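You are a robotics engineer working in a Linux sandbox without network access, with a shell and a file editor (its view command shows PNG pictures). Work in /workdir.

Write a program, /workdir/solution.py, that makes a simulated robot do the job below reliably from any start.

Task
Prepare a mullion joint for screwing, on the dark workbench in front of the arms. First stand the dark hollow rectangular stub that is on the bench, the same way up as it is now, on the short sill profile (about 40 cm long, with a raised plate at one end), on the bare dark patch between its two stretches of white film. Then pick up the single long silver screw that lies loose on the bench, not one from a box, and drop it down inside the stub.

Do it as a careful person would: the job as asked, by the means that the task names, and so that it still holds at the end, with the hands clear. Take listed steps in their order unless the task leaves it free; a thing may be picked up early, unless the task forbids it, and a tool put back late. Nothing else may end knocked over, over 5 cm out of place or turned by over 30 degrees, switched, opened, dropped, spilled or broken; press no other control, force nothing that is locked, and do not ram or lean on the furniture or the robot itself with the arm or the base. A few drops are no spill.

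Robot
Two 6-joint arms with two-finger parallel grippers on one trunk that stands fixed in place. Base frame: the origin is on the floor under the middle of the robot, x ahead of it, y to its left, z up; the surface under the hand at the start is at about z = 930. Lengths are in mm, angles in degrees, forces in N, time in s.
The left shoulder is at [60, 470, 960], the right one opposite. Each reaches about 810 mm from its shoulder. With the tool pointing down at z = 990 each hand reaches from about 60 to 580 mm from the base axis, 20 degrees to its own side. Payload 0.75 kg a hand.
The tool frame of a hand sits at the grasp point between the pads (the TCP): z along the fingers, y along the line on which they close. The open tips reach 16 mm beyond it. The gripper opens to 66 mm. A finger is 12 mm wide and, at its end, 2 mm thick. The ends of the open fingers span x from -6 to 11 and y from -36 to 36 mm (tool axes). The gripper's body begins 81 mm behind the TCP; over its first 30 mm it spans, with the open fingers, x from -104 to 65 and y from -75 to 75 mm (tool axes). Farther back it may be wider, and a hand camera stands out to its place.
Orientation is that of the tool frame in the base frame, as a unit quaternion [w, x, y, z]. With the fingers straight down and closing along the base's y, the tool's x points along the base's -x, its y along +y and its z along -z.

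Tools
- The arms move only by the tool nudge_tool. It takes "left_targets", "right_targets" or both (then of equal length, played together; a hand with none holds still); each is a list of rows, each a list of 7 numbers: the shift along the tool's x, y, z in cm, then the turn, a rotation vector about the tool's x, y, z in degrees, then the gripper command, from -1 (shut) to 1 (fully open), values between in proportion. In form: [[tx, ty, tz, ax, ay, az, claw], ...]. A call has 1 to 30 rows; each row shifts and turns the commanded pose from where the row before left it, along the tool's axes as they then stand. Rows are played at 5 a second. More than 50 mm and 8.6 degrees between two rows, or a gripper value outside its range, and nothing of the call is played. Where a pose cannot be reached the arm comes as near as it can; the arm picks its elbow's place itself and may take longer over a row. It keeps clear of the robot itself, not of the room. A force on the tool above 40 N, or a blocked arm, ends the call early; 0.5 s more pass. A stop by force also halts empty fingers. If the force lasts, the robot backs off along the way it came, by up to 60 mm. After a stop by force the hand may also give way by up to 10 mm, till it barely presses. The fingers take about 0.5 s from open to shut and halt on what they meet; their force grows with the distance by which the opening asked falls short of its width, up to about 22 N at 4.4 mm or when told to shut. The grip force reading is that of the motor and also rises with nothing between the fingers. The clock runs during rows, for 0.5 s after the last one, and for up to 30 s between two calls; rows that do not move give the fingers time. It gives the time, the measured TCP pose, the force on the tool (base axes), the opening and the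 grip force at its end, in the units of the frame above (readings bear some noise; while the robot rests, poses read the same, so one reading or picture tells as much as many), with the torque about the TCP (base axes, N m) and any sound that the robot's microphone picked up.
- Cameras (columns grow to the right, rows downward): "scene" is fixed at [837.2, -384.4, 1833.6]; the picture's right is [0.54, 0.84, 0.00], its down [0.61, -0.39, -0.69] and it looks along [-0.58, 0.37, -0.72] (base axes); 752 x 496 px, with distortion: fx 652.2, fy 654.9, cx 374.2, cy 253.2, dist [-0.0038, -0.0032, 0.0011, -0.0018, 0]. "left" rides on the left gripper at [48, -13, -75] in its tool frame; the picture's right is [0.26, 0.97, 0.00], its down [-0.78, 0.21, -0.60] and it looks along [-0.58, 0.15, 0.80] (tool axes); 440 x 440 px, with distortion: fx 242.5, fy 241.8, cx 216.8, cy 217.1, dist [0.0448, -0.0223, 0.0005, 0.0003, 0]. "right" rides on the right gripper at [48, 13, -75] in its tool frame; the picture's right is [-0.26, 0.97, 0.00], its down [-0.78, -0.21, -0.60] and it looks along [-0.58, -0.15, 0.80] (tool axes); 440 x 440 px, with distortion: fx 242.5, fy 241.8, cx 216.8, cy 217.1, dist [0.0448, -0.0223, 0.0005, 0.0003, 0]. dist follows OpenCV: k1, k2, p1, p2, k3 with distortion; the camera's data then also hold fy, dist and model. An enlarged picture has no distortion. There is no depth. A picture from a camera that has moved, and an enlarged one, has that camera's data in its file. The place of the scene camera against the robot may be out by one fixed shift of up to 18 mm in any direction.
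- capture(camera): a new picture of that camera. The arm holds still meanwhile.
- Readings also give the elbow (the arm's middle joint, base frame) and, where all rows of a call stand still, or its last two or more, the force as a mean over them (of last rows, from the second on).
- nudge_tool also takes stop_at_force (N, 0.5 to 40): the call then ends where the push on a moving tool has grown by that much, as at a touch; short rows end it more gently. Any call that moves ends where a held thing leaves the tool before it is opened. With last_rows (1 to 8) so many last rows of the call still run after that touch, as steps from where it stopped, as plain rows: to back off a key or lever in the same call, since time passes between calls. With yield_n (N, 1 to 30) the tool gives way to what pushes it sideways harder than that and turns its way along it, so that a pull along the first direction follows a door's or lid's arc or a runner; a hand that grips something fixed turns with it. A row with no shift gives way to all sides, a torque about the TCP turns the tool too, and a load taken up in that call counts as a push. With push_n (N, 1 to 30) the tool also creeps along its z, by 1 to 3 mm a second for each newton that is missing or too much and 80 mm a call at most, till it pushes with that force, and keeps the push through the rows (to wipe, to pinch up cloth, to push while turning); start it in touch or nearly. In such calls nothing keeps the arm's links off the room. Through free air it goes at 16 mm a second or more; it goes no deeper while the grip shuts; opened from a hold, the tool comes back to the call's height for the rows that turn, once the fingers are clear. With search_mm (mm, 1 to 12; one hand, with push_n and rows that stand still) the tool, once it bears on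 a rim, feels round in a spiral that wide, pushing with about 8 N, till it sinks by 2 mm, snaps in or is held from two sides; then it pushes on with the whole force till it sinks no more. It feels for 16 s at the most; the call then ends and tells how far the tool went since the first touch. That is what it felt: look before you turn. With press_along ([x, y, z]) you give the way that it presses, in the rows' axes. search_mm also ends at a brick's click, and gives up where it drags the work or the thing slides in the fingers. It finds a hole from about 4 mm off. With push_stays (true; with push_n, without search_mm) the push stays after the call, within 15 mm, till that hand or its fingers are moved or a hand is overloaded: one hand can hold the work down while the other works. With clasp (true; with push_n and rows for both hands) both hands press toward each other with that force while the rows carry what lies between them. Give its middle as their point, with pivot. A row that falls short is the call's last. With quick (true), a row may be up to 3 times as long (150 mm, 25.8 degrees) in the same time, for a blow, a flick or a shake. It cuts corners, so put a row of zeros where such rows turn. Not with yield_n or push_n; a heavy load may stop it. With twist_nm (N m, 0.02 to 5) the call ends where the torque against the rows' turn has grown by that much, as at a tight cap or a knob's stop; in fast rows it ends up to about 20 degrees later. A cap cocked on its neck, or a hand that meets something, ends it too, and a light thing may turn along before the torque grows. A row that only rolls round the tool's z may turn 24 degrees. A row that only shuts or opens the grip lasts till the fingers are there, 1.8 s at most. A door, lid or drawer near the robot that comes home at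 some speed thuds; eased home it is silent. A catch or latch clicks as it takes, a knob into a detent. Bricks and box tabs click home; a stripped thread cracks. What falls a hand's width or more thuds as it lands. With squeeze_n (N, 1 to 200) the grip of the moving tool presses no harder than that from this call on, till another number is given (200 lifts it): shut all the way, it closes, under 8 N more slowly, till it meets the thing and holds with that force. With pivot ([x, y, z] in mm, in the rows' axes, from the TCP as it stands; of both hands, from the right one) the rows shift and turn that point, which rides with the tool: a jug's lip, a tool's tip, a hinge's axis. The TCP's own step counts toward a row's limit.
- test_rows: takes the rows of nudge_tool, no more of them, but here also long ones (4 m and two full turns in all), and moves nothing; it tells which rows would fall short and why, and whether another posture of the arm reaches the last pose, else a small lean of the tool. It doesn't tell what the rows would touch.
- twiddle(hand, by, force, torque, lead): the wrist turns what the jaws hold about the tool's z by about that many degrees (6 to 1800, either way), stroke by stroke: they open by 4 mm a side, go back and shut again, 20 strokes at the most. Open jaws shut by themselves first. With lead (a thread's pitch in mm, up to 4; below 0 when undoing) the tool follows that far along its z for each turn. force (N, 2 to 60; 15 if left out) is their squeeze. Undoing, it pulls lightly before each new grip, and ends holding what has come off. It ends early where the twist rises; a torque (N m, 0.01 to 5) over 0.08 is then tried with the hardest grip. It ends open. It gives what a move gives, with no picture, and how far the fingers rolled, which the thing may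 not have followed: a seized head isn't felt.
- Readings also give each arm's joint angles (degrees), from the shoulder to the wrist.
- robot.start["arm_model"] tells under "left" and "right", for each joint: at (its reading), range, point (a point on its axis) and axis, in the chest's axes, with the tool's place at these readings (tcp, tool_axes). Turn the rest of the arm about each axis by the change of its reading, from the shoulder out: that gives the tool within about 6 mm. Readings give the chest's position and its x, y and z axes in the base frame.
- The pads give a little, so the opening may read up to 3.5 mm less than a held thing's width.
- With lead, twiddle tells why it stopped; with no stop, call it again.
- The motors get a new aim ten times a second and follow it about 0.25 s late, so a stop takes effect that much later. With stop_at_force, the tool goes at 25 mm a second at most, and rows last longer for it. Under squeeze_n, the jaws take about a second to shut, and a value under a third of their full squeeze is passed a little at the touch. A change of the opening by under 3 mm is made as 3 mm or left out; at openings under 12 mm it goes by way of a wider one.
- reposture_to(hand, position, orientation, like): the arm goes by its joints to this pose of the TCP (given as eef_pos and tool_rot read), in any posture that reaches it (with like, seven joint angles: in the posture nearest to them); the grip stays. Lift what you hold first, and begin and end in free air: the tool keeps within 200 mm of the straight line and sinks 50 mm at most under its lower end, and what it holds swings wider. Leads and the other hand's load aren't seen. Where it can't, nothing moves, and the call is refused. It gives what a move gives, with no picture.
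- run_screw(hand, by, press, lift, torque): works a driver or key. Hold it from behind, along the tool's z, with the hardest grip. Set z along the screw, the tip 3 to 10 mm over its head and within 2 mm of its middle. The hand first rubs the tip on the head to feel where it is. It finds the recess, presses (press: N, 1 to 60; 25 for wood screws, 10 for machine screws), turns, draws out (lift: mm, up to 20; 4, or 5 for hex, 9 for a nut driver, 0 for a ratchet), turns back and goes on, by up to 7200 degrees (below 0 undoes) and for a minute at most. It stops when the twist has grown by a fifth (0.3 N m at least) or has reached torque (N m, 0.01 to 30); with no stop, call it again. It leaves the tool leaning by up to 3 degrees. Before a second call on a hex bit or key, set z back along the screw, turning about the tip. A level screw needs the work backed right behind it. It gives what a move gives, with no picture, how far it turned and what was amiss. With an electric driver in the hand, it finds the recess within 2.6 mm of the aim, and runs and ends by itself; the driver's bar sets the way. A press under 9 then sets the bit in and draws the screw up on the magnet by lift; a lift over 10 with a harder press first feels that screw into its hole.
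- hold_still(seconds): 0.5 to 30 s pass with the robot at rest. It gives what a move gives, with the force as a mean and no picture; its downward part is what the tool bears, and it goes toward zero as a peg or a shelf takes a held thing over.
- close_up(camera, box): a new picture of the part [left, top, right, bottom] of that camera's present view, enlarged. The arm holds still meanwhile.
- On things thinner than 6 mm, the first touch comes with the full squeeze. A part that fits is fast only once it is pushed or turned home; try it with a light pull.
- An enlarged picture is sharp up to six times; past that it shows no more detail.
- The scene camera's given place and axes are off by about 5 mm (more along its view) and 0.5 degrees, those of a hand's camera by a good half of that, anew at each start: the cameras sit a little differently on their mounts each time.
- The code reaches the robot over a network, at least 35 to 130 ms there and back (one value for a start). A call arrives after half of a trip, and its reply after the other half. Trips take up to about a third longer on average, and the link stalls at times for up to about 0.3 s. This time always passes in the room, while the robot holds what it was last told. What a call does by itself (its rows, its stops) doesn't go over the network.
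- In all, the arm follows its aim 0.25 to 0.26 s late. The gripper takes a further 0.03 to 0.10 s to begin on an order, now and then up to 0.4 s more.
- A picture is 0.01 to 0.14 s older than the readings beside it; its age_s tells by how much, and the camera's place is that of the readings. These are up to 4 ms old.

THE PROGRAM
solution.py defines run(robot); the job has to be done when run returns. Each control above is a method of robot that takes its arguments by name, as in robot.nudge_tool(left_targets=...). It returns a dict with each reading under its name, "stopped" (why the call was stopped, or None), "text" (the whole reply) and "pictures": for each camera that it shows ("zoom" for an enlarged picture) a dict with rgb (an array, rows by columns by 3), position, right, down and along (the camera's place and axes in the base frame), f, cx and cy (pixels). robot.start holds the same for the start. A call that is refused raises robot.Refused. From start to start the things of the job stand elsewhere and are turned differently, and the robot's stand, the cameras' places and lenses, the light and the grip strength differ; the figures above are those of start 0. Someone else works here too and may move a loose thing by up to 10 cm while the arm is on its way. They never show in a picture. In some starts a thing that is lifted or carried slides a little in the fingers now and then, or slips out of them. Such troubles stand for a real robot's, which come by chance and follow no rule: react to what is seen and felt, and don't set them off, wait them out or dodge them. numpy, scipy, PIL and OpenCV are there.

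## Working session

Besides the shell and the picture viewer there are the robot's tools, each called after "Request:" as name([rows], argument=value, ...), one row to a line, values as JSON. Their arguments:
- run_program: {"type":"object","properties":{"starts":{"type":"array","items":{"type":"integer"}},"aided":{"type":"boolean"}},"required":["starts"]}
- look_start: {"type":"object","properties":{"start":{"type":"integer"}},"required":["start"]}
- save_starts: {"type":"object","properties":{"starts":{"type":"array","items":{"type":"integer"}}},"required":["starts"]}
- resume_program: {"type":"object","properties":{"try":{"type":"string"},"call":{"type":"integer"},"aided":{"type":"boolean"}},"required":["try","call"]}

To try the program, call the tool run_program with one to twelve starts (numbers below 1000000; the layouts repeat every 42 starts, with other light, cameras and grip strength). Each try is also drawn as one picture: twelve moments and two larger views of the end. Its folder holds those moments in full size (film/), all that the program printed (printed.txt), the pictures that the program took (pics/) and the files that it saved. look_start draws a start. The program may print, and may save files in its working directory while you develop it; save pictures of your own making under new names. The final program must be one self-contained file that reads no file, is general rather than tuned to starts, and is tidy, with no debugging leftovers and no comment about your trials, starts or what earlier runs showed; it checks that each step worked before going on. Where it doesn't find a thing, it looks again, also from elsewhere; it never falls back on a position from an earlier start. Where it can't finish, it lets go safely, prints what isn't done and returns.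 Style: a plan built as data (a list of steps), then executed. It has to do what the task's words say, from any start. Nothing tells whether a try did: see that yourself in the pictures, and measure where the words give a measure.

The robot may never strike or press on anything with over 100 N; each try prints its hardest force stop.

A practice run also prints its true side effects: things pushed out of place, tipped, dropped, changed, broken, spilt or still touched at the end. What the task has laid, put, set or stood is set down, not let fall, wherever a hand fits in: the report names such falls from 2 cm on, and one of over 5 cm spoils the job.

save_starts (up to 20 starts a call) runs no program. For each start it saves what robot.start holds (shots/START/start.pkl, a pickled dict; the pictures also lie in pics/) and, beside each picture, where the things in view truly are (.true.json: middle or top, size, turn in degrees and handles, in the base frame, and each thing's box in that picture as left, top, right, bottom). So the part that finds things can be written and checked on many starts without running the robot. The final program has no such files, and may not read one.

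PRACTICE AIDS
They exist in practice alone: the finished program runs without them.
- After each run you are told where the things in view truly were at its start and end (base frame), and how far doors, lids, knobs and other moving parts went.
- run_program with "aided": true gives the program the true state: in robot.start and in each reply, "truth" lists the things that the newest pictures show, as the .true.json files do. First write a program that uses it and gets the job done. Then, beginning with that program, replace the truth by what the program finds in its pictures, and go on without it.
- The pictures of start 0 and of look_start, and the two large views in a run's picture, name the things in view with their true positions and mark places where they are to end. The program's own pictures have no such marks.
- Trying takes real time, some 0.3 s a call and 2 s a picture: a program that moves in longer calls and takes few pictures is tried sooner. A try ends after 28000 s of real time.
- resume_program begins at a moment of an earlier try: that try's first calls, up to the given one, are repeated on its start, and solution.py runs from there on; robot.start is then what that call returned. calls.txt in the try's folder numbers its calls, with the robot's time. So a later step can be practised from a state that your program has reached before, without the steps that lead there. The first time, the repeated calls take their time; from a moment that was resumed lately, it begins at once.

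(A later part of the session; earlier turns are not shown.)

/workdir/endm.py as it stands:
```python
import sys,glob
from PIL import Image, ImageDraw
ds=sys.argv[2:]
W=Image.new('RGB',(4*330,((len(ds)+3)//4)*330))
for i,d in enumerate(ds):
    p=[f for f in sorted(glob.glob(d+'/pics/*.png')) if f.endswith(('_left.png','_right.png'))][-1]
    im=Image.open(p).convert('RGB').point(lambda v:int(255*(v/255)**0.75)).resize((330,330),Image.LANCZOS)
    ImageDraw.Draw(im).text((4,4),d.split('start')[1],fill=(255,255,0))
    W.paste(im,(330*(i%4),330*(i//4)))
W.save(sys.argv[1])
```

Request:
run_program(starts=[1032,1033,1034,1035,1036,1037,1038,1039,1040,1041])

```text
start 1032: the program ran to its end; ended at 127 s after 73 calls; force stops 0; side effects: none; picture: runs/036_start1032/film.png
truly, at the start (base frame, mm): grey mullion stub middle [348.0, 143.0, 955.0], turned 54.0 degrees; sill profile top top [550.0, 240.0, 975.0], turned 180.0 degrees; long screw middle [398.0, 47.0, 934.0], turned 40.0 degrees; grey mullion stub bore top [346.0, 140.0, 930.0], turned 54.0 degrees; sill end channel middle [548.0, 354.0, 959.0], slid to 9.0 (shut 0.0, open 20.0); black-topped battery middle [575.0, -473.0, 953.0], turned -95.0 degrees; scrap tin middle [560.0, -330.0, 960.0], turned -180.0 degrees; short sill profile middle [550.0, 150.0, 952.0], turned 180.0 degrees; front sill screw middle [550.0, 50.0, 964.0], turned 180.0 degrees; battery charger plug middle [690.0, -637.0, 1060.0], turned -180.0 degrees; second connector far cheek middle [630.0, 481.0, 947.0], slid to 3.2 (shut 0.0, open 3.0); second connector screw middle [630.0, 500.0, 959.0], turned to 1800.0 degrees (shut 0.0, open 1800.0); rear sill screw middle [550.0, -10.0, 964.0], turned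 180.0 degrees
truly, at the end (base frame, mm): grey mullion stub middle [551.0, 256.0, 1000.0], turned -179.0 degrees; sill profile top top [550.0, 240.0, 975.0], turned 180.0 degrees; long screw middle [551.0, 256.0, 979.0], turned -1.0 degrees; grey mullion stub bore top [555.0, 257.0, 975.0], turned -179.0 degrees; black-topped battery middle [575.0, -473.0, 953.0], turned -95.0 degrees; sill end channel middle [548.0, 354.0, 959.0], slid to 9.0 (shut 0.0, open 20.0); scrap tin middle [560.0, -330.0, 960.0], turned -180.0 degrees; second connector screw middle [630.0, 500.0, 959.0], turned to 1800.0 degrees (shut 0.0, open 1800.0); second connector far cheek middle [630.0, 481.0, 947.0], slid to 3.2 (shut 0.0, open 3.0); second connector near cheek middle [630.0, 519.0, 947.0], slid to 3.2 (shut 0.0, open 3.0); mullion connector middle [630.0, 500.0, 945.0], turned 180.0 degrees; hand screwdriver middle [645.0, 649.0, 945.0], turned -12.0 degrees; battery charger plug middle [690.0, -637.0, 1060.0], turned -180.0 degrees
truly, parts that move: sill end channel slides from 0 (shut) to 20 (open) mm: 9 at the start, 9 to 9 on the way, 9 at the end; second connector far cheek slides from 0 (shut) to 3 (open) mm: 3.2 at the start, 3.2 to 3.2 on the way, 3.2 at the end; second connector screw turns from 0 (shut) to 1800 (open) degrees: 1800 at the start, 1800 to 1800 on the way, 1800 at the end; second connector near cheek slides from 0 (shut) to 3 (open) mm: 3.2 at the start, 3.2 to 3.2 on the way, 3.2 at the end; grey air screwdriver spindle turns from 0 (shut) to 360 (open) degrees: 0 at the start, 0 to 0 on the way, 0 at the end; grey air screwdriver direction switch slides from 0 (shut) to 12 (open) mm: 0 at the start, 0 to 0 on the way, 0 at the end; grey air screwdriver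 trigger slides from 0 (shut) to 6 (open) mm: -0 at the start, -0 to -0 on the way, -0 at the end; spray bottle trigger turns from 0 (shut) to 20 (open) degrees: -0 at the start, -0 to -0 on the way, -0 at the end
Done: find the sill and the stub
Done: have the stub the right way up
Done: stand the stub on the bare patch
Done: find the screw
Done: drop the screw into the stub
Done: see the screw lie inside the stub
Done: take the hands clear

start 1033: the program ran to its end; ended at 121 s after 74 calls; force stops 0; side effects: none; picture: runs/036_start1033/film.png
truly, at the start (base frame, mm): grey mullion stub middle [320.0, 158.0, 955.0], turned 170.0 degrees; sill profile top top [550.0, 140.0, 975.0], turned 180.0 degrees; long screw middle [456.0, -68.0, 934.0], turned 94.0 degrees; grey mullion stub bore top [324.0, 157.0, 930.0], turned 170.0 degrees; scrap tin middle [560.0, -430.0, 960.0], turned -180.0 degrees; sill end channel middle [548.0, 254.0, 959.0], slid to 9.0 (shut 0.0, open 20.0); aluminium scrap middle [560.0, -449.0, 939.0], turned -90.0 degrees; aluminium scrap middle [560.0, -430.0, 939.0], turned -90.0 degrees; black-topped battery middle [575.0, -573.0, 953.0], turned -95.0 degrees; short sill profile middle [550.0, 50.0, 952.0], turned 180.0 degrees; grey air screwdriver direction switch middle [560.0, -290.0, 953.0], slid to 0.0 (shut 0.0, open 12.0); front sill screw middle [550.0, -50.0, 964.0], turned 180.0 degrees; grey air screwdriver middle [673.0, -259.0, 947.0], turned 90.0 degrees; grey air screwdriver trigger middle [624.0, -256.0, 950.0], slid to -0.0 (shut 0.0, open 6.0); second connector far cheek middle [630.0, 381.0, 947.0], slid to 3.2 (shut 0.0, open 3.0)
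truly, at the end (base frame, mm): grey mullion stub middle [549.0, 156.0, 1000.0], turned 179.0 degrees; sill profile top top [550.0, 140.0, 975.0], turned 180.0 degrees; long screw middle [551.0, 154.0, 979.0], turned 179.0 degrees; grey mullion stub bore top [553.0, 156.0, 975.0], turned 179.0 degrees; scrap tin middle [560.0, -430.0, 960.0], turned -180.0 degrees; aluminium scrap middle [560.0, -449.0, 939.0], turned -90.0 degrees; aluminium scrap middle [560.0, -430.0, 939.0], turned -90.0 degrees; black-topped battery middle [575.0, -573.0, 953.0], turned -95.0 degrees; hand screwdriver middle [645.0, 549.0, 945.0], turned -12.0 degrees; grey air screwdriver direction switch middle [560.0, -290.0, 953.0], slid to 0.0 (shut 0.0, open 12.0); sill end channel middle [548.0, 254.0, 959.0], slid to 9.0 (shut 0.0, open 20.0); second connector screw middle [630.0, 400.0, 959.0], turned to 1800.0 degrees (shut 0.0, open 1800.0); second connector near cheek middle [630.0, 419.0, 947.0], slid to 3.2 (shut 0.0, open 3.0); mullion connector middle [630.0, 400.0, 945.0], turned 180.0 degrees; second connector far cheek middle [630.0, 381.0, 947.0], slid to 3.2 (shut 0.0, open 3.0); grey air screwdriver middle [673.0, -259.0, 947.0], turned 90.0 degrees
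truly, parts that move: sill end channel slides from 0 (shut) to 20 (open) mm: 9 at the start, 9 to 9 on the way, 9 at the end; grey air screwdriver direction switch slides from 0 (shut) to 12 (open) mm: 0 at the start, 0 to 0 on the way, 0 at the end; grey air screwdriver trigger slides from 0 (shut) to 6 (open) mm: -0 at the start, -0 to -0 on the way, -0 at the end; second connector far cheek slides from 0 (shut) to 3 (open) mm: 3.2 at the start, 3.2 to 3.2 on the way, 3.2 at the end; second connector screw turns from 0 (shut) to 1800 (open) degrees: 1800 at the start, 1800 to 1800 on the way, 1800 at the end; second connector near cheek slides from 0 (shut) to 3 (open) mm: 3.2 at the start, 3.2 to 3.2 on the way, 3.2 at the end; grey air screwdriver spindle turns from 0 (shut) to 360 (open) degrees: 0 at the start, 0 to 0 on the way, 0 at the end
Done: find the sill and the stub
Done: have the stub the right way up
Done: stand the stub on the bare patch
Done: find the screw
Done: drop the screw into the stub
Done: see the screw lie inside the stub
Done: take the hands clear

start 1034: the program ran to its end; ended at 105 s after 71 calls; force stops 0; side effects: none; picture: runs/036_start1034/film.png
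truly, at the start (base frame, mm): grey mullion stub middle [422.0, 218.0, 955.0], turned 140.0 degrees; sill profile top top [600.0, 240.0, 975.0], turned 180.0 degrees; long screw middle [462.0, 31.0, 934.0], turned 127.0 degrees; grey mullion stub bore top [425.0, 215.0, 930.0], turned 140.0 degrees; sill end channel middle [598.0, 354.0, 959.0], slid to 9.0 (shut 0.0, open 20.0); black-topped battery middle [625.0, -473.0, 953.0], turned -95.0 degrees; short sill profile middle [600.0, 150.0, 952.0], turned 180.0 degrees; scrap tin middle [610.0, -330.0, 960.0], turned -180.0 degrees; front sill screw middle [600.0, 50.0, 964.0], turned 180.0 degrees
truly, at the end (base frame, mm): grey mullion stub middle [598.0, 258.0, 1000.0], turned -179.0 degrees; sill profile top top [600.0, 240.0, 975.0], turned 180.0 degrees; long screw middle [607.0, 258.0, 979.0], turned -179.0 degrees; grey mullion stub bore top [602.0, 258.0, 975.0], turned -179.0 degrees; sill end channel middle [598.0, 354.0, 959.0], slid to 9.0 (shut 0.0, open 20.0); black-topped battery middle [625.0, -473.0, 953.0], turned -95.0 degrees; scrap tin middle [610.0, -330.0, 960.0], turned -180.0 degrees; second connector screw middle [680.0, 500.0, 959.0], turned to 1800.0 degrees (shut 0.0, open 1800.0); second connector far cheek middle [680.0, 481.0, 947.0], slid to 3.2 (shut 0.0, open 3.0); second connector near cheek middle [680.0, 519.0, 947.0], slid to 3.2 (shut 0.0, open 3.0); mullion connector middle [680.0, 500.0, 945.0], turned 180.0 degrees
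truly, parts that move: sill end channel slides from 0 (shut) to 20 (open) mm: 9 at the start, 9 to 9 on the way, 9 at the end; second connector screw turns from 0 (shut) to 1800 (open) degrees: 1800 at the start, 1800 to 1800 on the way, 1800 at the end; second connector far cheek slides from 0 (shut) to 3 (open) mm: 3.2 at the start, 3.2 to 3.2 on the way, 3.2 at the end; second connector near cheek slides from 0 (shut) to 3 (open) mm: 3.2 at the start, 3.2 to 3.2 on the way, 3.2 at the end; grey air screwdriver spindle turns from 0 (shut) to 360 (open) degrees: 0 at the start, 0 to 0 on the way, 0 at the end; grey air screwdriver direction switch slides from 0 (shut) to 12 (open) mm: 0 at the start, 0 to 0 on the way, 0 at the end; grey air screwdriver trigger slides from 0 (shut) to 6 (open) mm: -0 at the start, -0 to -0 on the way, -0 at the end; spray bottle trigger turns from 0 (shut) to 20 (open) degrees: -0 at the start, -0 to -0 on the way, -0 at the end
Done: find the sill and the stub
Done: have the stub the right way up
Done: stand the stub on the bare patch
Done: find the screw
Done: drop the screw into the stub
Done: see the screw lie inside the stub
Done: take the hands clear

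start 1035: the program ran to its end; ended at 168 s after 89 calls; force stops 0; side effects: none; picture: runs/036_start1035/film.png
truly, at the start (base frame, mm): grey mullion stub middle [335.0, 3.0, 955.0], turned -132.0 degrees; sill profile top top [550.0, 40.0, 975.0], turned 180.0 degrees; long screw middle [445.0, -141.0, 934.0], turned 33.0 degrees; grey mullion stub bore top [338.0, 6.0, 930.0], turned -132.0 degrees; front sill screw middle [550.0, -150.0, 964.0], turned 180.0 degrees; rear sill screw middle [550.0, -210.0, 964.0], turned 180.0 degrees; hand screwdriver middle [645.0, 449.0, 945.0], turned -12.0 degrees; short sill profile middle [550.0, -50.0, 952.0], turned 180.0 degrees; grey air screwdriver spindle middle [585.0, -269.0, 951.0], turned to 0.0 degrees (shut 0.0, open 360.0); second connector near cheek middle [630.0, 318.0, 947.0], slid to 3.2 (shut 0.0, open 3.0); mullion connector middle [630.0, 300.0, 945.0], turned 180.0 degrees; sill end channel middle [548.0, 153.0, 959.0], slid to 9.0 (shut 0.0, open 20.0)
truly, at the end (base frame, mm): grey mullion stub middle [553.0, 56.0, 1000.0], turned -5.0 degrees; long screw middle [565.0, 63.0, 979.0], turned 19.0 degrees; grey mullion stub bore top [549.0, 56.0, 975.0], turned -5.0 degrees; scrap tin middle [560.0, -530.0, 960.0], turned 180.0 degrees; grey air screwdriver direction switch middle [560.0, -390.0, 953.0], slid to 0.0 (shut 0.0, open 12.0); grey air screwdriver middle [673.0, -359.0, 947.0], turned 90.0 degrees; black-topped battery middle [574.0, -674.0, 953.0], turned -95.0 degrees; grey air screwdriver trigger middle [624.0, -357.0, 950.0], slid to -0.0 (shut 0.0, open 6.0); rear sill screw middle [550.0, -210.0, 964.0], turned 180.0 degrees
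truly, parts that move: grey air screwdriver spindle turns from 0 (shut) to 360 (open) degrees: 0 at the start, 0 to 0 on the way, 0 at the end; second connector near cheek slides from 0 (shut) to 3 (open) mm: 3.2 at the start, 3.2 to 3.2 on the way, 3.2 at the end; sill end channel slides from 0 (shut) to 20 (open) mm: 9 at the start, 9 to 9 on the way, 9 at the end; grey air screwdriver direction switch slides from 0 (shut) to 12 (open) mm: 0 at the start, 0 to 0 on the way, 0 at the end; grey air screwdriver trigger slides from 0 (shut) to 6 (open) mm: -0 at the start, -0 to -0 on the way, -0 at the end; spray bottle trigger turns from 0 (shut) to 20 (open) degrees: -0 at the start, -0 to -0 on the way, -0 at the end; second connector far cheek slides from 0 (shut) to 3 (open) mm: 3.2 at the start, 3.2 to 3.2 on the way, 3.2 at the end
Done: find the sill and the stub
Done: have the stub the right way up
Done: stand the stub on the bare patch
Done: find the screw
Done: drop the screw into the stub
Done: see the screw lie inside the stub
Done: take the hands clear

start 1036: the program ran to its end; ended at 158 s after 84 calls; force stops 0; side effects: none; picture: runs/036_start1036/film.png
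truly, at the start (base frame, mm): grey mullion stub middle [374.0, -91.0, 955.0], turned -92.0 degrees; sill profile top top [550.0, 40.0, 975.0], turned 180.0 degrees; long screw middle [441.0, -166.0, 934.0], turned -40.0 degrees; grey mullion stub bore top [374.0, -87.0, 930.0], turned -92.0 degrees; rear sill screw middle [550.0, -210.0, 964.0], turned 180.0 degrees; front sill screw middle [550.0, -150.0, 964.0], turned 180.0 degrees; hand screwdriver middle [645.0, 449.0, 945.0], turned -12.0 degrees; grey air screwdriver spindle middle [585.0, -269.0, 951.0], turned to 0.0 degrees (shut 0.0, open 360.0); short sill profile middle [550.0, -50.0, 952.0], turned 180.0 degrees; grey air screwdriver direction switch middle [560.0, -390.0, 953.0], slid to 0.0 (shut 0.0, open 12.0); grey air screwdriver middle [673.0, -359.0, 947.0], turned 90.0 degrees; grey air screwdriver trigger middle [624.0, -356.0, 950.0], slid to -0.0 (shut 0.0, open 6.0)
truly, at the end (base frame, mm): grey mullion stub middle [557.0, 54.0, 1000.0], turned -6.0 degrees; sill profile top top [550.0, 40.0, 975.0], turned 180.0 degrees; long screw middle [573.0, 53.0, 978.0], turned 5.0 degrees; grey mullion stub bore top [553.0, 54.0, 975.0], turned -6.0 degrees; scrap tin middle [560.0, -530.0, 960.0], turned -180.0 degrees; grey air screwdriver direction switch middle [560.0, -390.0, 953.0], slid to 0.0 (shut 0.0, open 12.0); grey air screwdriver middle [673.0, -359.0, 947.0], turned 90.0 degrees; black-topped battery middle [575.0, -673.0, 953.0], turned -95.0 degrees; grey air screwdriver trigger middle [624.0, -356.0, 950.0], slid to -0.0 (shut 0.0, open 6.0); grey air screwdriver spindle middle [585.0, -269.0, 951.0], turned to 0.0 degrees (shut 0.0, open 360.0)
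truly, parts that move: grey air screwdriver spindle turns from 0 (shut) to 360 (open) degrees: 0 at the start, 0 to 0 on the way, 0 at the end; grey air screwdriver direction switch slides from 0 (shut) to 12 (open) mm: 0 at the start, 0 to 0 on the way, 0 at the end; grey air screwdriver trigger slides from 0 (shut) to 6 (open) mm: -0 at the start, -0 to -0 on the way, -0 at the end; sill end channel slides from 0 (shut) to 20 (open) mm: 9 at the start, 9 to 9 on the way, 9 at the end; spray bottle trigger turns from 0 (shut) to 20 (open) degrees: -0 at the start, -0 to -0 on the way, -0 at the end; second connector far cheek slides from 0 (shut) to 3 (open) mm: 3.2 at the start, 3.2 to 3.2 on the way, 3.2 at the end
Done: find the sill and the stub
Done: have the stub the right way up
Done: stand the stub on the bare patch
Done: find the screw
Done: drop the screw into the stub
Done: see the screw lie inside the stub
Done: take the hands clear

start 1037: the program ran to its end; ended at 126 s after 70 calls; force stops 0; side effects: none; picture: runs/036_start1037/film.png
truly, at the start (base frame, mm): grey mullion stub middle [434.0, -45.0, 955.0], turned 1.0 degrees; sill profile top top [650.0, -60.0, 975.0], turned 180.0 degrees; long screw middle [536.0, -239.0, 934.0], turned 84.0 degrees; front sill screw middle [650.0, -250.0, 964.0], turned 180.0 degrees; short sill profile middle [650.0, -150.0, 952.0], turned 180.0 degrees; rear sill screw middle [650.0, -310.0, 964.0], turned 180.0 degrees
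truly, at the end (base frame, mm): grey mullion stub middle [653.0, -44.0, 1000.0], turned 16.0 degrees; sill profile top top [650.0, -60.0, 975.0], turned 180.0 degrees; long screw middle [658.0, -43.0, 979.0], turned 16.0 degrees; grey air screwdriver direction switch middle [660.0, -490.0, 953.0], slid to 0.0 (shut 0.0, open 12.0); rear sill screw middle [650.0, -310.0, 964.0], turned 180.0 degrees
truly, parts that move: sill end channel slides from 0 (shut) to 20 (open) mm: 9 at the start, 9 to 9 on the way, 9 at the end; grey air screwdriver spindle turns from 0 (shut) to 360 (open) degrees: 0 at the start, 0 to 0 on the way, 0 at the end; grey air screwdriver trigger slides from 0 (shut) to 6 (open) mm: -0 at the start, -0 to -0 on the way, -0 at the end; spray bottle trigger turns from 0 (shut) to 20 (open) degrees: -0 at the start, -0 to -0 on the way, -0 at the end; second connector far cheek slides from 0 (shut) to 3 (open) mm: 3.2 at the start, 3.2 to 3.2 on the way, 3.2 at the end; second connector screw turns from 0 (shut) to 1800 (open) degrees: 1800 at the start, 1800 to 1800 on the way, 1800 at the end; second connector near cheek slides from 0 (shut) to 3 (open) mm: 3.2 at the start, 3.2 to 3.2 on the way, 3.2 at the end; second connector screw shank slides from 0 (shut) to 4 (open) mm: 4 at the start, 4 to 4 on the way, 4 at the end
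Done: find the sill and the stub
Done: have the stub the right way up
Done: stand the stub on the bare patch
Done: find the screw
Done: drop the screw into the stub
Done: see the screw lie inside the stub
Done: take the hands clear

start 1038: the program ran to its end; ended at 179 s after 89 calls; force stops 0; side effects: none; picture: runs/036_start1038/film.png
truly, at the start (base frame, mm): grey mullion stub middle [354.0, 105.0, 955.0], turned -132.0 degrees; sill profile top top [550.0, 40.0, 975.0], turned 180.0 degrees; long screw middle [461.0, -128.0, 934.0], turned -90.0 degrees; grey mullion stub bore top [357.0, 108.0, 930.0], turned -132.0 degrees; front sill screw middle [550.0, -150.0, 964.0], turned 180.0 degrees; sill end channel middle [548.0, 153.0, 959.0], slid to 9.0 (shut 0.0, open 20.0); rear sill screw middle [550.0, -210.0, 964.0], turned 180.0 degrees; short sill profile middle [550.0, -50.0, 952.0], turned 180.0 degrees; grey air screwdriver spindle middle [585.0, -269.0, 951.0], turned to 0.0 degrees (shut 0.0, open 360.0); grey air screwdriver direction switch middle [560.0, -390.0, 953.0], slid to 0.0 (shut 0.0, open 12.0)
truly, at the end (base frame, mm): grey mullion stub middle [548.0, 52.0, 1000.0], turned -4.0 degrees; sill profile top top [550.0, 40.0, 975.0], turned 180.0 degrees; long screw middle [561.0, 61.0, 977.0], turned -156.0 degrees; grey mullion stub bore top [544.0, 53.0, 975.0], turned -4.0 degrees; scrap tin middle [560.0, -530.0, 960.0], turned 180.0 degrees; grey air screwdriver direction switch middle [560.0, -390.0, 953.0], slid to 0.0 (shut 0.0, open 12.0); aluminium scrap middle [560.0, -549.0, 939.0], turned -90.0 degrees; grey air screwdriver middle [673.0, -359.0, 947.0], turned 90.0 degrees; black-topped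 battery middle [574.0, -674.0, 953.0], turned -95.0 degrees; grey air screwdriver trigger middle [624.0, -357.0, 950.0], slid to -0.0 (shut 0.0, open 6.0); grey air screwdriver spindle middle [585.0, -269.0, 951.0], turned to 0.0 degrees (shut 0.0, open 360.0); rear sill screw middle [550.0, -210.0, 964.0], turned 180.0 degrees
truly, parts that move: sill end channel slides from 0 (shut) to 20 (open) mm: 9 at the start, 9 to 9 on the way, 9 at the end; grey air screwdriver spindle turns from 0 (shut) to 360 (open) degrees: 0 at the start, 0 to 0 on the way, 0 at the end; grey air screwdriver direction switch slides from 0 (shut) to 12 (open) mm: 0 at the start, 0 to 0 on the way, 0 at the end; second connector screw turns from 0 (shut) to 1800 (open) degrees: 1800 at the start, 1800 to 1800 on the way, 1800 at the end; second connector near cheek slides from 0 (shut) to 3 (open) mm: 3.2 at the start, 3.2 to 3.2 on the way, 3.2 at the end; second connector far cheek slides from 0 (shut) to 3 (open) mm: 3.2 at the start, 3.2 to 3.2 on the way, 3.2 at the end; grey air screwdriver trigger slides from 0 (shut) to 6 (open) mm: -0 at the start, -0 to -0 on the way, -0 at the end; spray bottle trigger turns from 0 (shut) to 20 (open) degrees: -0 at the start, -0 to -0 on the way, -0 at the end
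Done: find the sill and the stub
Done: have the stub the right way up
Done: stand the stub on the bare patch
Done: find the screw
Done: drop the screw into the stub
Done: see the screw lie inside the stub
Done: take the hands clear

start 1039: the program ran to its end; ended at 233 s after 134 calls; force stops 0; side effects: none; picture: runs/036_start1039/film.png
truly, at the start (base frame, mm): grey mullion stub middle [387.0, 15.0, 955.0], turned 63.0 degrees; sill profile top top [600.0, 90.0, 975.0], turned 180.0 degrees; long screw middle [453.0, -97.0, 934.0], turned -125.0 degrees; grey mullion stub bore top [385.0, 11.0, 930.0], turned 63.0 degrees; front sill screw middle [600.0, -100.0, 964.0], turned 180.0 degrees; sill end channel middle [598.0, 203.0, 959.0], slid to 9.0 (shut 0.0, open 20.0); short sill profile middle [600.0, 0.0, 952.0], turned 180.0 degrees; grey air screwdriver spindle middle [635.0, -219.0, 951.0], turned to 0.0 degrees (shut 0.0, open 360.0)
truly, at the end (base frame, mm): grey mullion stub middle [604.0, 103.0, 1000.0], turned 175.0 degrees; sill profile top top [600.0, 90.0, 975.0], turned 180.0 degrees; long screw middle [596.0, 103.0, 979.0], turned -6.0 degrees; grey mullion stub bore top [608.0, 103.0, 975.0], turned 175.0 degrees; scrap tin middle [610.0, -480.0, 960.0], turned 180.0 degrees; grey air screwdriver direction switch middle [610.0, -340.0, 953.0], slid to 0.0 (shut 0.0, open 12.0); hand screwdriver middle [695.0, 499.0, 945.0], turned -12.0 degrees; black-topped battery middle [624.0, -624.0, 953.0], turned -95.0 degrees
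truly, parts that move: sill end channel slides from 0 (shut) to 20 (open) mm: 9 at the start, 9 to 9 on the way, 9 at the end; grey air screwdriver spindle turns from 0 (shut) to 360 (open) degrees: 0 at the start, 0 to 0 on the way, 0 at the end; grey air screwdriver direction switch slides from 0 (shut) to 12 (open) mm: 0 at the start, 0 to 0 on the way, 0 at the end; grey air screwdriver trigger slides from 0 (shut) to 6 (open) mm: -0 at the start, -0 to -0 on the way, -0 at the end; second connector far cheek slides from 0 (shut) to 3 (open) mm: 3.2 at the start, 3.2 to 3.2 on the way, 3.2 at the end; second connector screw turns from 0 (shut) to 1800 (open) degrees: 1800 at the start, 1800 to 1800 on the way, 1800 at the end; second connector near cheek slides from 0 (shut) to 3 (open) mm: 3.2 at the start, 3.2 to 3.2 on the way, 3.2 at the end; spray bottle trigger turns from 0 (shut) to 20 (open) degrees: -0 at the start, -0 to -0 on the way, -0 at the end
Done: find the sill and the stub
Done: have the stub the right way up
Done: stand the stub on the bare patch
Done: find the screw
Done: drop the screw into the stub
Done: see the screw lie inside the stub
Done: take the hands clear

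start 1040: the program ran to its end; ended at 127 s after 73 calls; force stops 0; side effects: none; picture: runs/036_start1040/film.png
truly, at the start (base frame, mm): grey mullion stub middle [442.0, 60.0, 955.0], turned -173.0 degrees; sill profile top top [600.0, 90.0, 975.0], turned 180.0 degrees; long screw middle [475.0, -85.0, 934.0], turned -49.0 degrees; grey mullion stub bore top [446.0, 60.0, 930.0], turned -173.0 degrees; scrap tin middle [610.0, -480.0, 960.0], turned -180.0 degrees; grey air screwdriver direction switch middle [610.0, -340.0, 953.0], slid to 0.0 (shut 0.0, open 12.0); sill end channel middle [598.0, 204.0, 959.0], slid to 9.0 (shut 0.0, open 20.0); black-topped battery middle [625.0, -623.0, 953.0], turned -95.0 degrees; short sill profile middle [600.0, 0.0, 952.0], turned 180.0 degrees; grey air screwdriver middle [723.0, -309.0, 947.0], turned 90.0 degrees
truly, at the end (base frame, mm): grey mullion stub middle [601.0, 106.0, 1000.0], turned 175.0 degrees; sill profile top top [600.0, 90.0, 975.0], turned 180.0 degrees; long screw middle [596.0, 105.0, 979.0], turned -7.0 degrees; grey mullion stub bore top [605.0, 106.0, 975.0], turned 175.0 degrees; scrap tin middle [610.0, -480.0, 960.0], turned -180.0 degrees; grey air screwdriver direction switch middle [610.0, -340.0, 953.0], slid to 0.0 (shut 0.0, open 12.0); black-topped battery middle [625.0, -623.0, 953.0], turned -95.0 degrees; hand screwdriver middle [695.0, 499.0, 945.0], turned -12.0 degrees; grey air screwdriver middle [723.0, -309.0, 947.0], turned 90.0 degrees
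truly, parts that move: grey air screwdriver direction switch slides from 0 (shut) to 12 (open) mm: 0 at the start, 0 to 0 on the way, 0 at the end; sill end channel slides from 0 (shut) to 20 (open) mm: 9 at the start, 9 to 9 on the way, 9 at the end; second connector far cheek slides from 0 (shut) to 3 (open) mm: 3.2 at the start, 3.2 to 3.2 on the way, 3.2 at the end; grey air screwdriver spindle turns from 0 (shut) to 360 (open) degrees: 0 at the start, 0 to 0 on the way, 0 at the end; second connector screw turns from 0 (shut) to 1800 (open) degrees: 1800 at the start, 1800 to 1800 on the way, 1800 at the end; second connector near cheek slides from 0 (shut) to 3 (open) mm: 3.2 at the start, 3.2 to 3.2 on the way, 3.2 at the end; grey air screwdriver trigger slides from 0 (shut) to 6 (open) mm: -0 at the start, -0 to -0 on the way, -0 at the end
Done: find the sill and the stub
Done: have the stub the right way up
Done: stand the stub on the bare patch
Done: find the screw
Done: drop the screw into the stub
Done: see the screw lie inside the stub
Done: take the hands clear

start 1041: the program ran to its end; ended at 272 s after 148 calls; force stops 0; side effects: none; picture: runs/036_start1041/film.png
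truly, at the start (base frame, mm): grey mullion stub middle [487.0, 107.0, 955.0], turned 94.0 degrees; sill profile top top [650.0, 40.0, 975.0], turned 180.0 degrees; long screw middle [548.0, -149.0, 934.0], turned 148.0 degrees; grey mullion stub bore top [487.0, 103.0, 930.0], turned 94.0 degrees; front sill screw middle [650.0, -150.0, 964.0], turned 180.0 degrees; sill end channel middle [648.0, 153.0, 959.0], slid to 9.0 (shut 0.0, open 20.0); short sill profile middle [650.0, -50.0, 952.0], turned 180.0 degrees
truly, at the end (base frame, mm): grey mullion stub middle [649.0, 53.0, 1000.0], turned 169.0 degrees; sill profile top top [650.0, 40.0, 975.0], turned 180.0 degrees; long screw middle [643.0, 54.0, 979.0], turned -11.0 degrees; grey mullion stub bore top [653.0, 53.0, 975.0], turned 169.0 degrees; scrap tin middle [660.0, -530.0, 960.0], turned 180.0 degrees; grey air screwdriver direction switch middle [660.0, -390.0, 953.0], slid to 0.0 (shut 0.0, open 12.0)
truly, parts that move: sill end channel slides from 0 (shut) to 20 (open) mm: 9 at the start, 9 to 9 on the way, 9 at the end; second connector far cheek slides from 0 (shut) to 3 (open) mm: 3.2 at the start, 3.2 to 3.2 on the way, 3.2 at the end; second connector screw turns from 0 (shut) to 1800 (open) degrees: 1800 at the start, 1800 to 1800 on the way, 1800 at the end; second connector near cheek slides from 0 (shut) to 3 (open) mm: 3.2 at the start, 3.2 to 3.2 on the way, 3.2 at the end; grey air screwdriver direction switch slides from 0 (shut) to 12 (open) mm: 0 at the start, 0 to 0 on the way, 0 at the end; grey air screwdriver spindle turns from 0 (shut) to 360 (open) degrees: 0 at the start, 0 to 0 on the way, 0 at the end; grey air screwdriver trigger slides from 0 (shut) to 6 (open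) mm: -0 at the start, -0 to -0 on the way, -0 at the end; spray bottle trigger turns from 0 (shut) to 20 (open) degrees: -0 at the start, -0 to -0 on the way, -0 at the end
Done: find the sill and the stub
Done: have the stub the right way up
Done: stand the stub on the bare patch
Done: find the screw
Done: drop the screw into the stub
Done: see the screw lie inside the stub
Done: take the hands clear
```

View /workdir/runs/035_start1026/film.png

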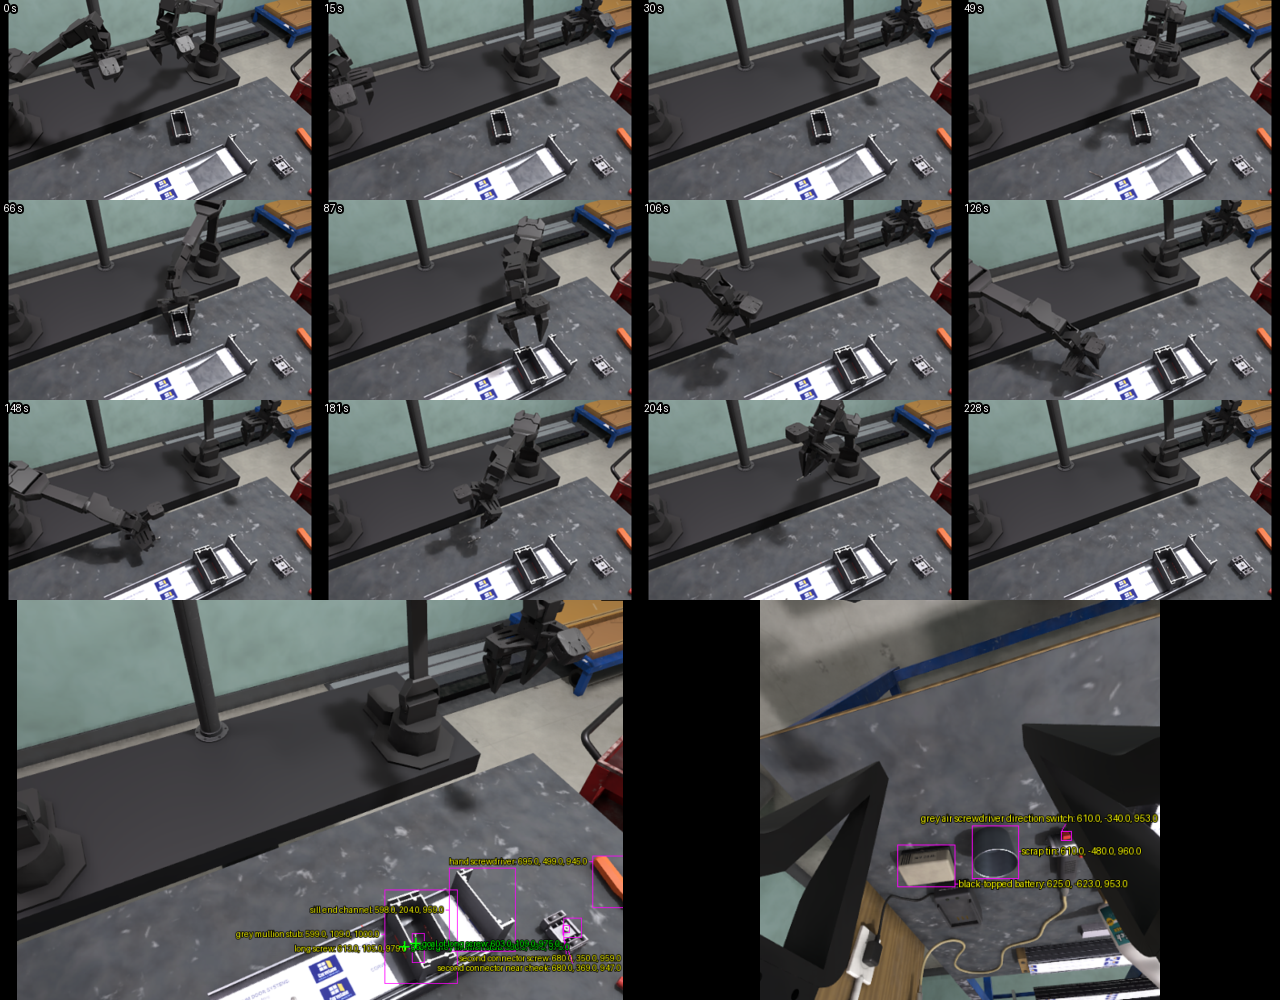

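```bash
cd /workdir && cmp solution.py final_v1.py && cmp solution.py runs/036_start1041/solution.py && echo "same file" && python endm.py end036.png runs/036_start* runs/035_start1022 runs/035_start1030 && grep -H "Trying\|NOT DONE" runs/03[3-6]_start*/printed.txt | cut -c1-140
```

```text
same file
runs/033_start1007/printed.txt:Trying to stand the stub on the bare patch: stopped in row 21 (left hand): the held thing left the tool; the 
runs/033_start1007/printed.txt:Trying to stand the stub on the bare patch: stopped in row 14 (left hand): the held thing left the tool; the 
runs/033_start1009/printed.txt:Trying to stand the stub on the bare patch: stopped in row 17 (left hand): the held thing left the tool; the 
runs/035_start1025/printed.txt:Trying to stand the stub on the bare patch: stopped in row 12 (left hand): the held thing left the tool; the 
runs/035_start1026/printed.txt:Trying to drop the screw into the stub: no hand can take the screw to its goal from where it is
runs/035_start1029/printed.txt:Trying to stand the stub on the bare patch: stopped in row 5 (left hand): the held thing left the tool; the c
runs/035_start1030/printed.txt:Trying to drop the screw into the stub: stopped in row 23 (left hand): the held thing left the tool; the comm
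```

View /workdir/end036.png

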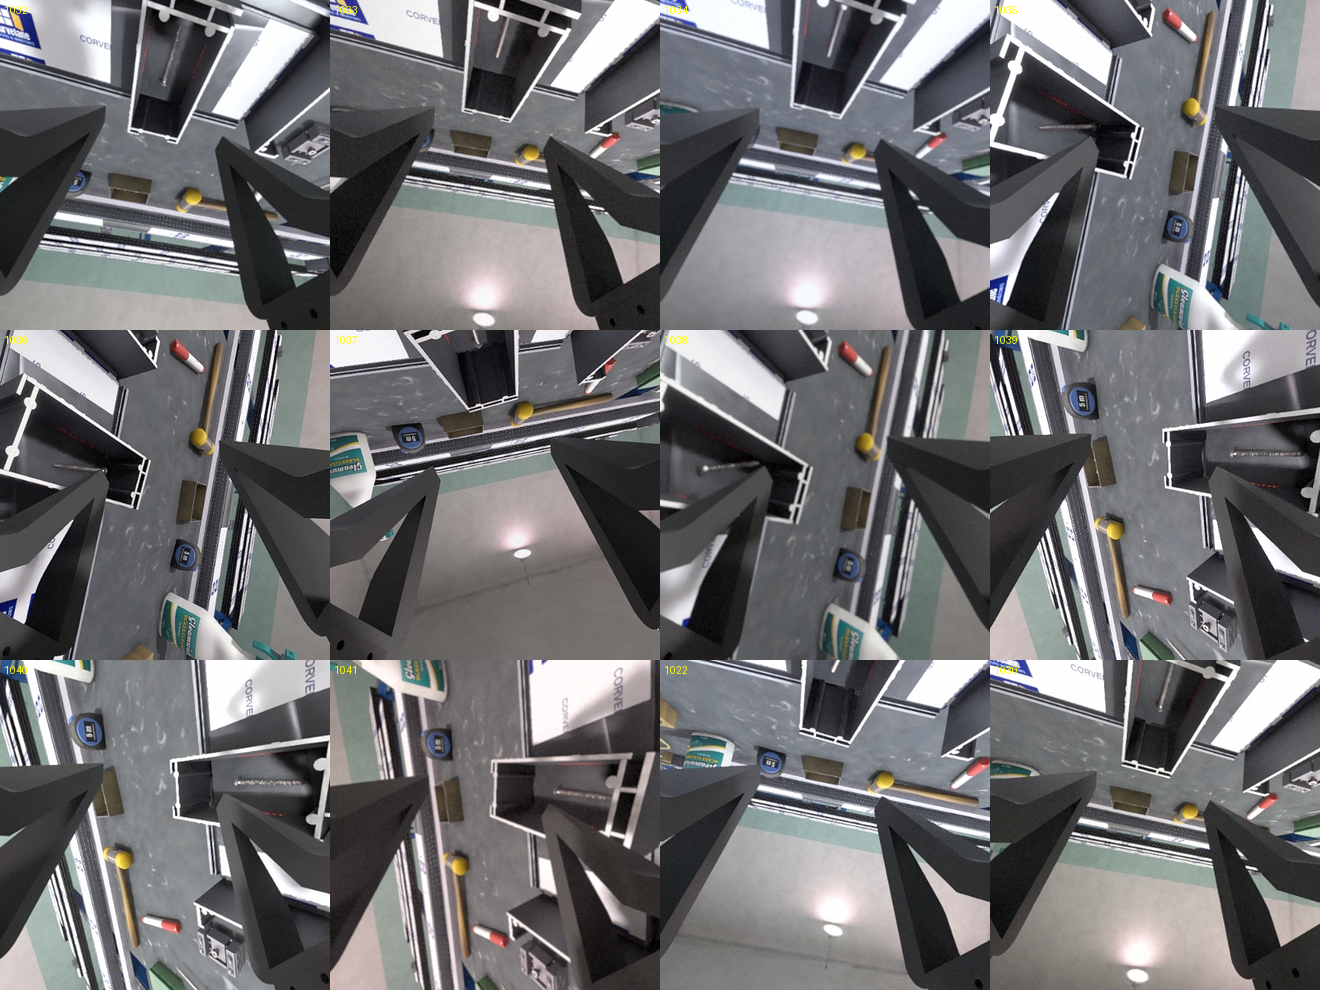

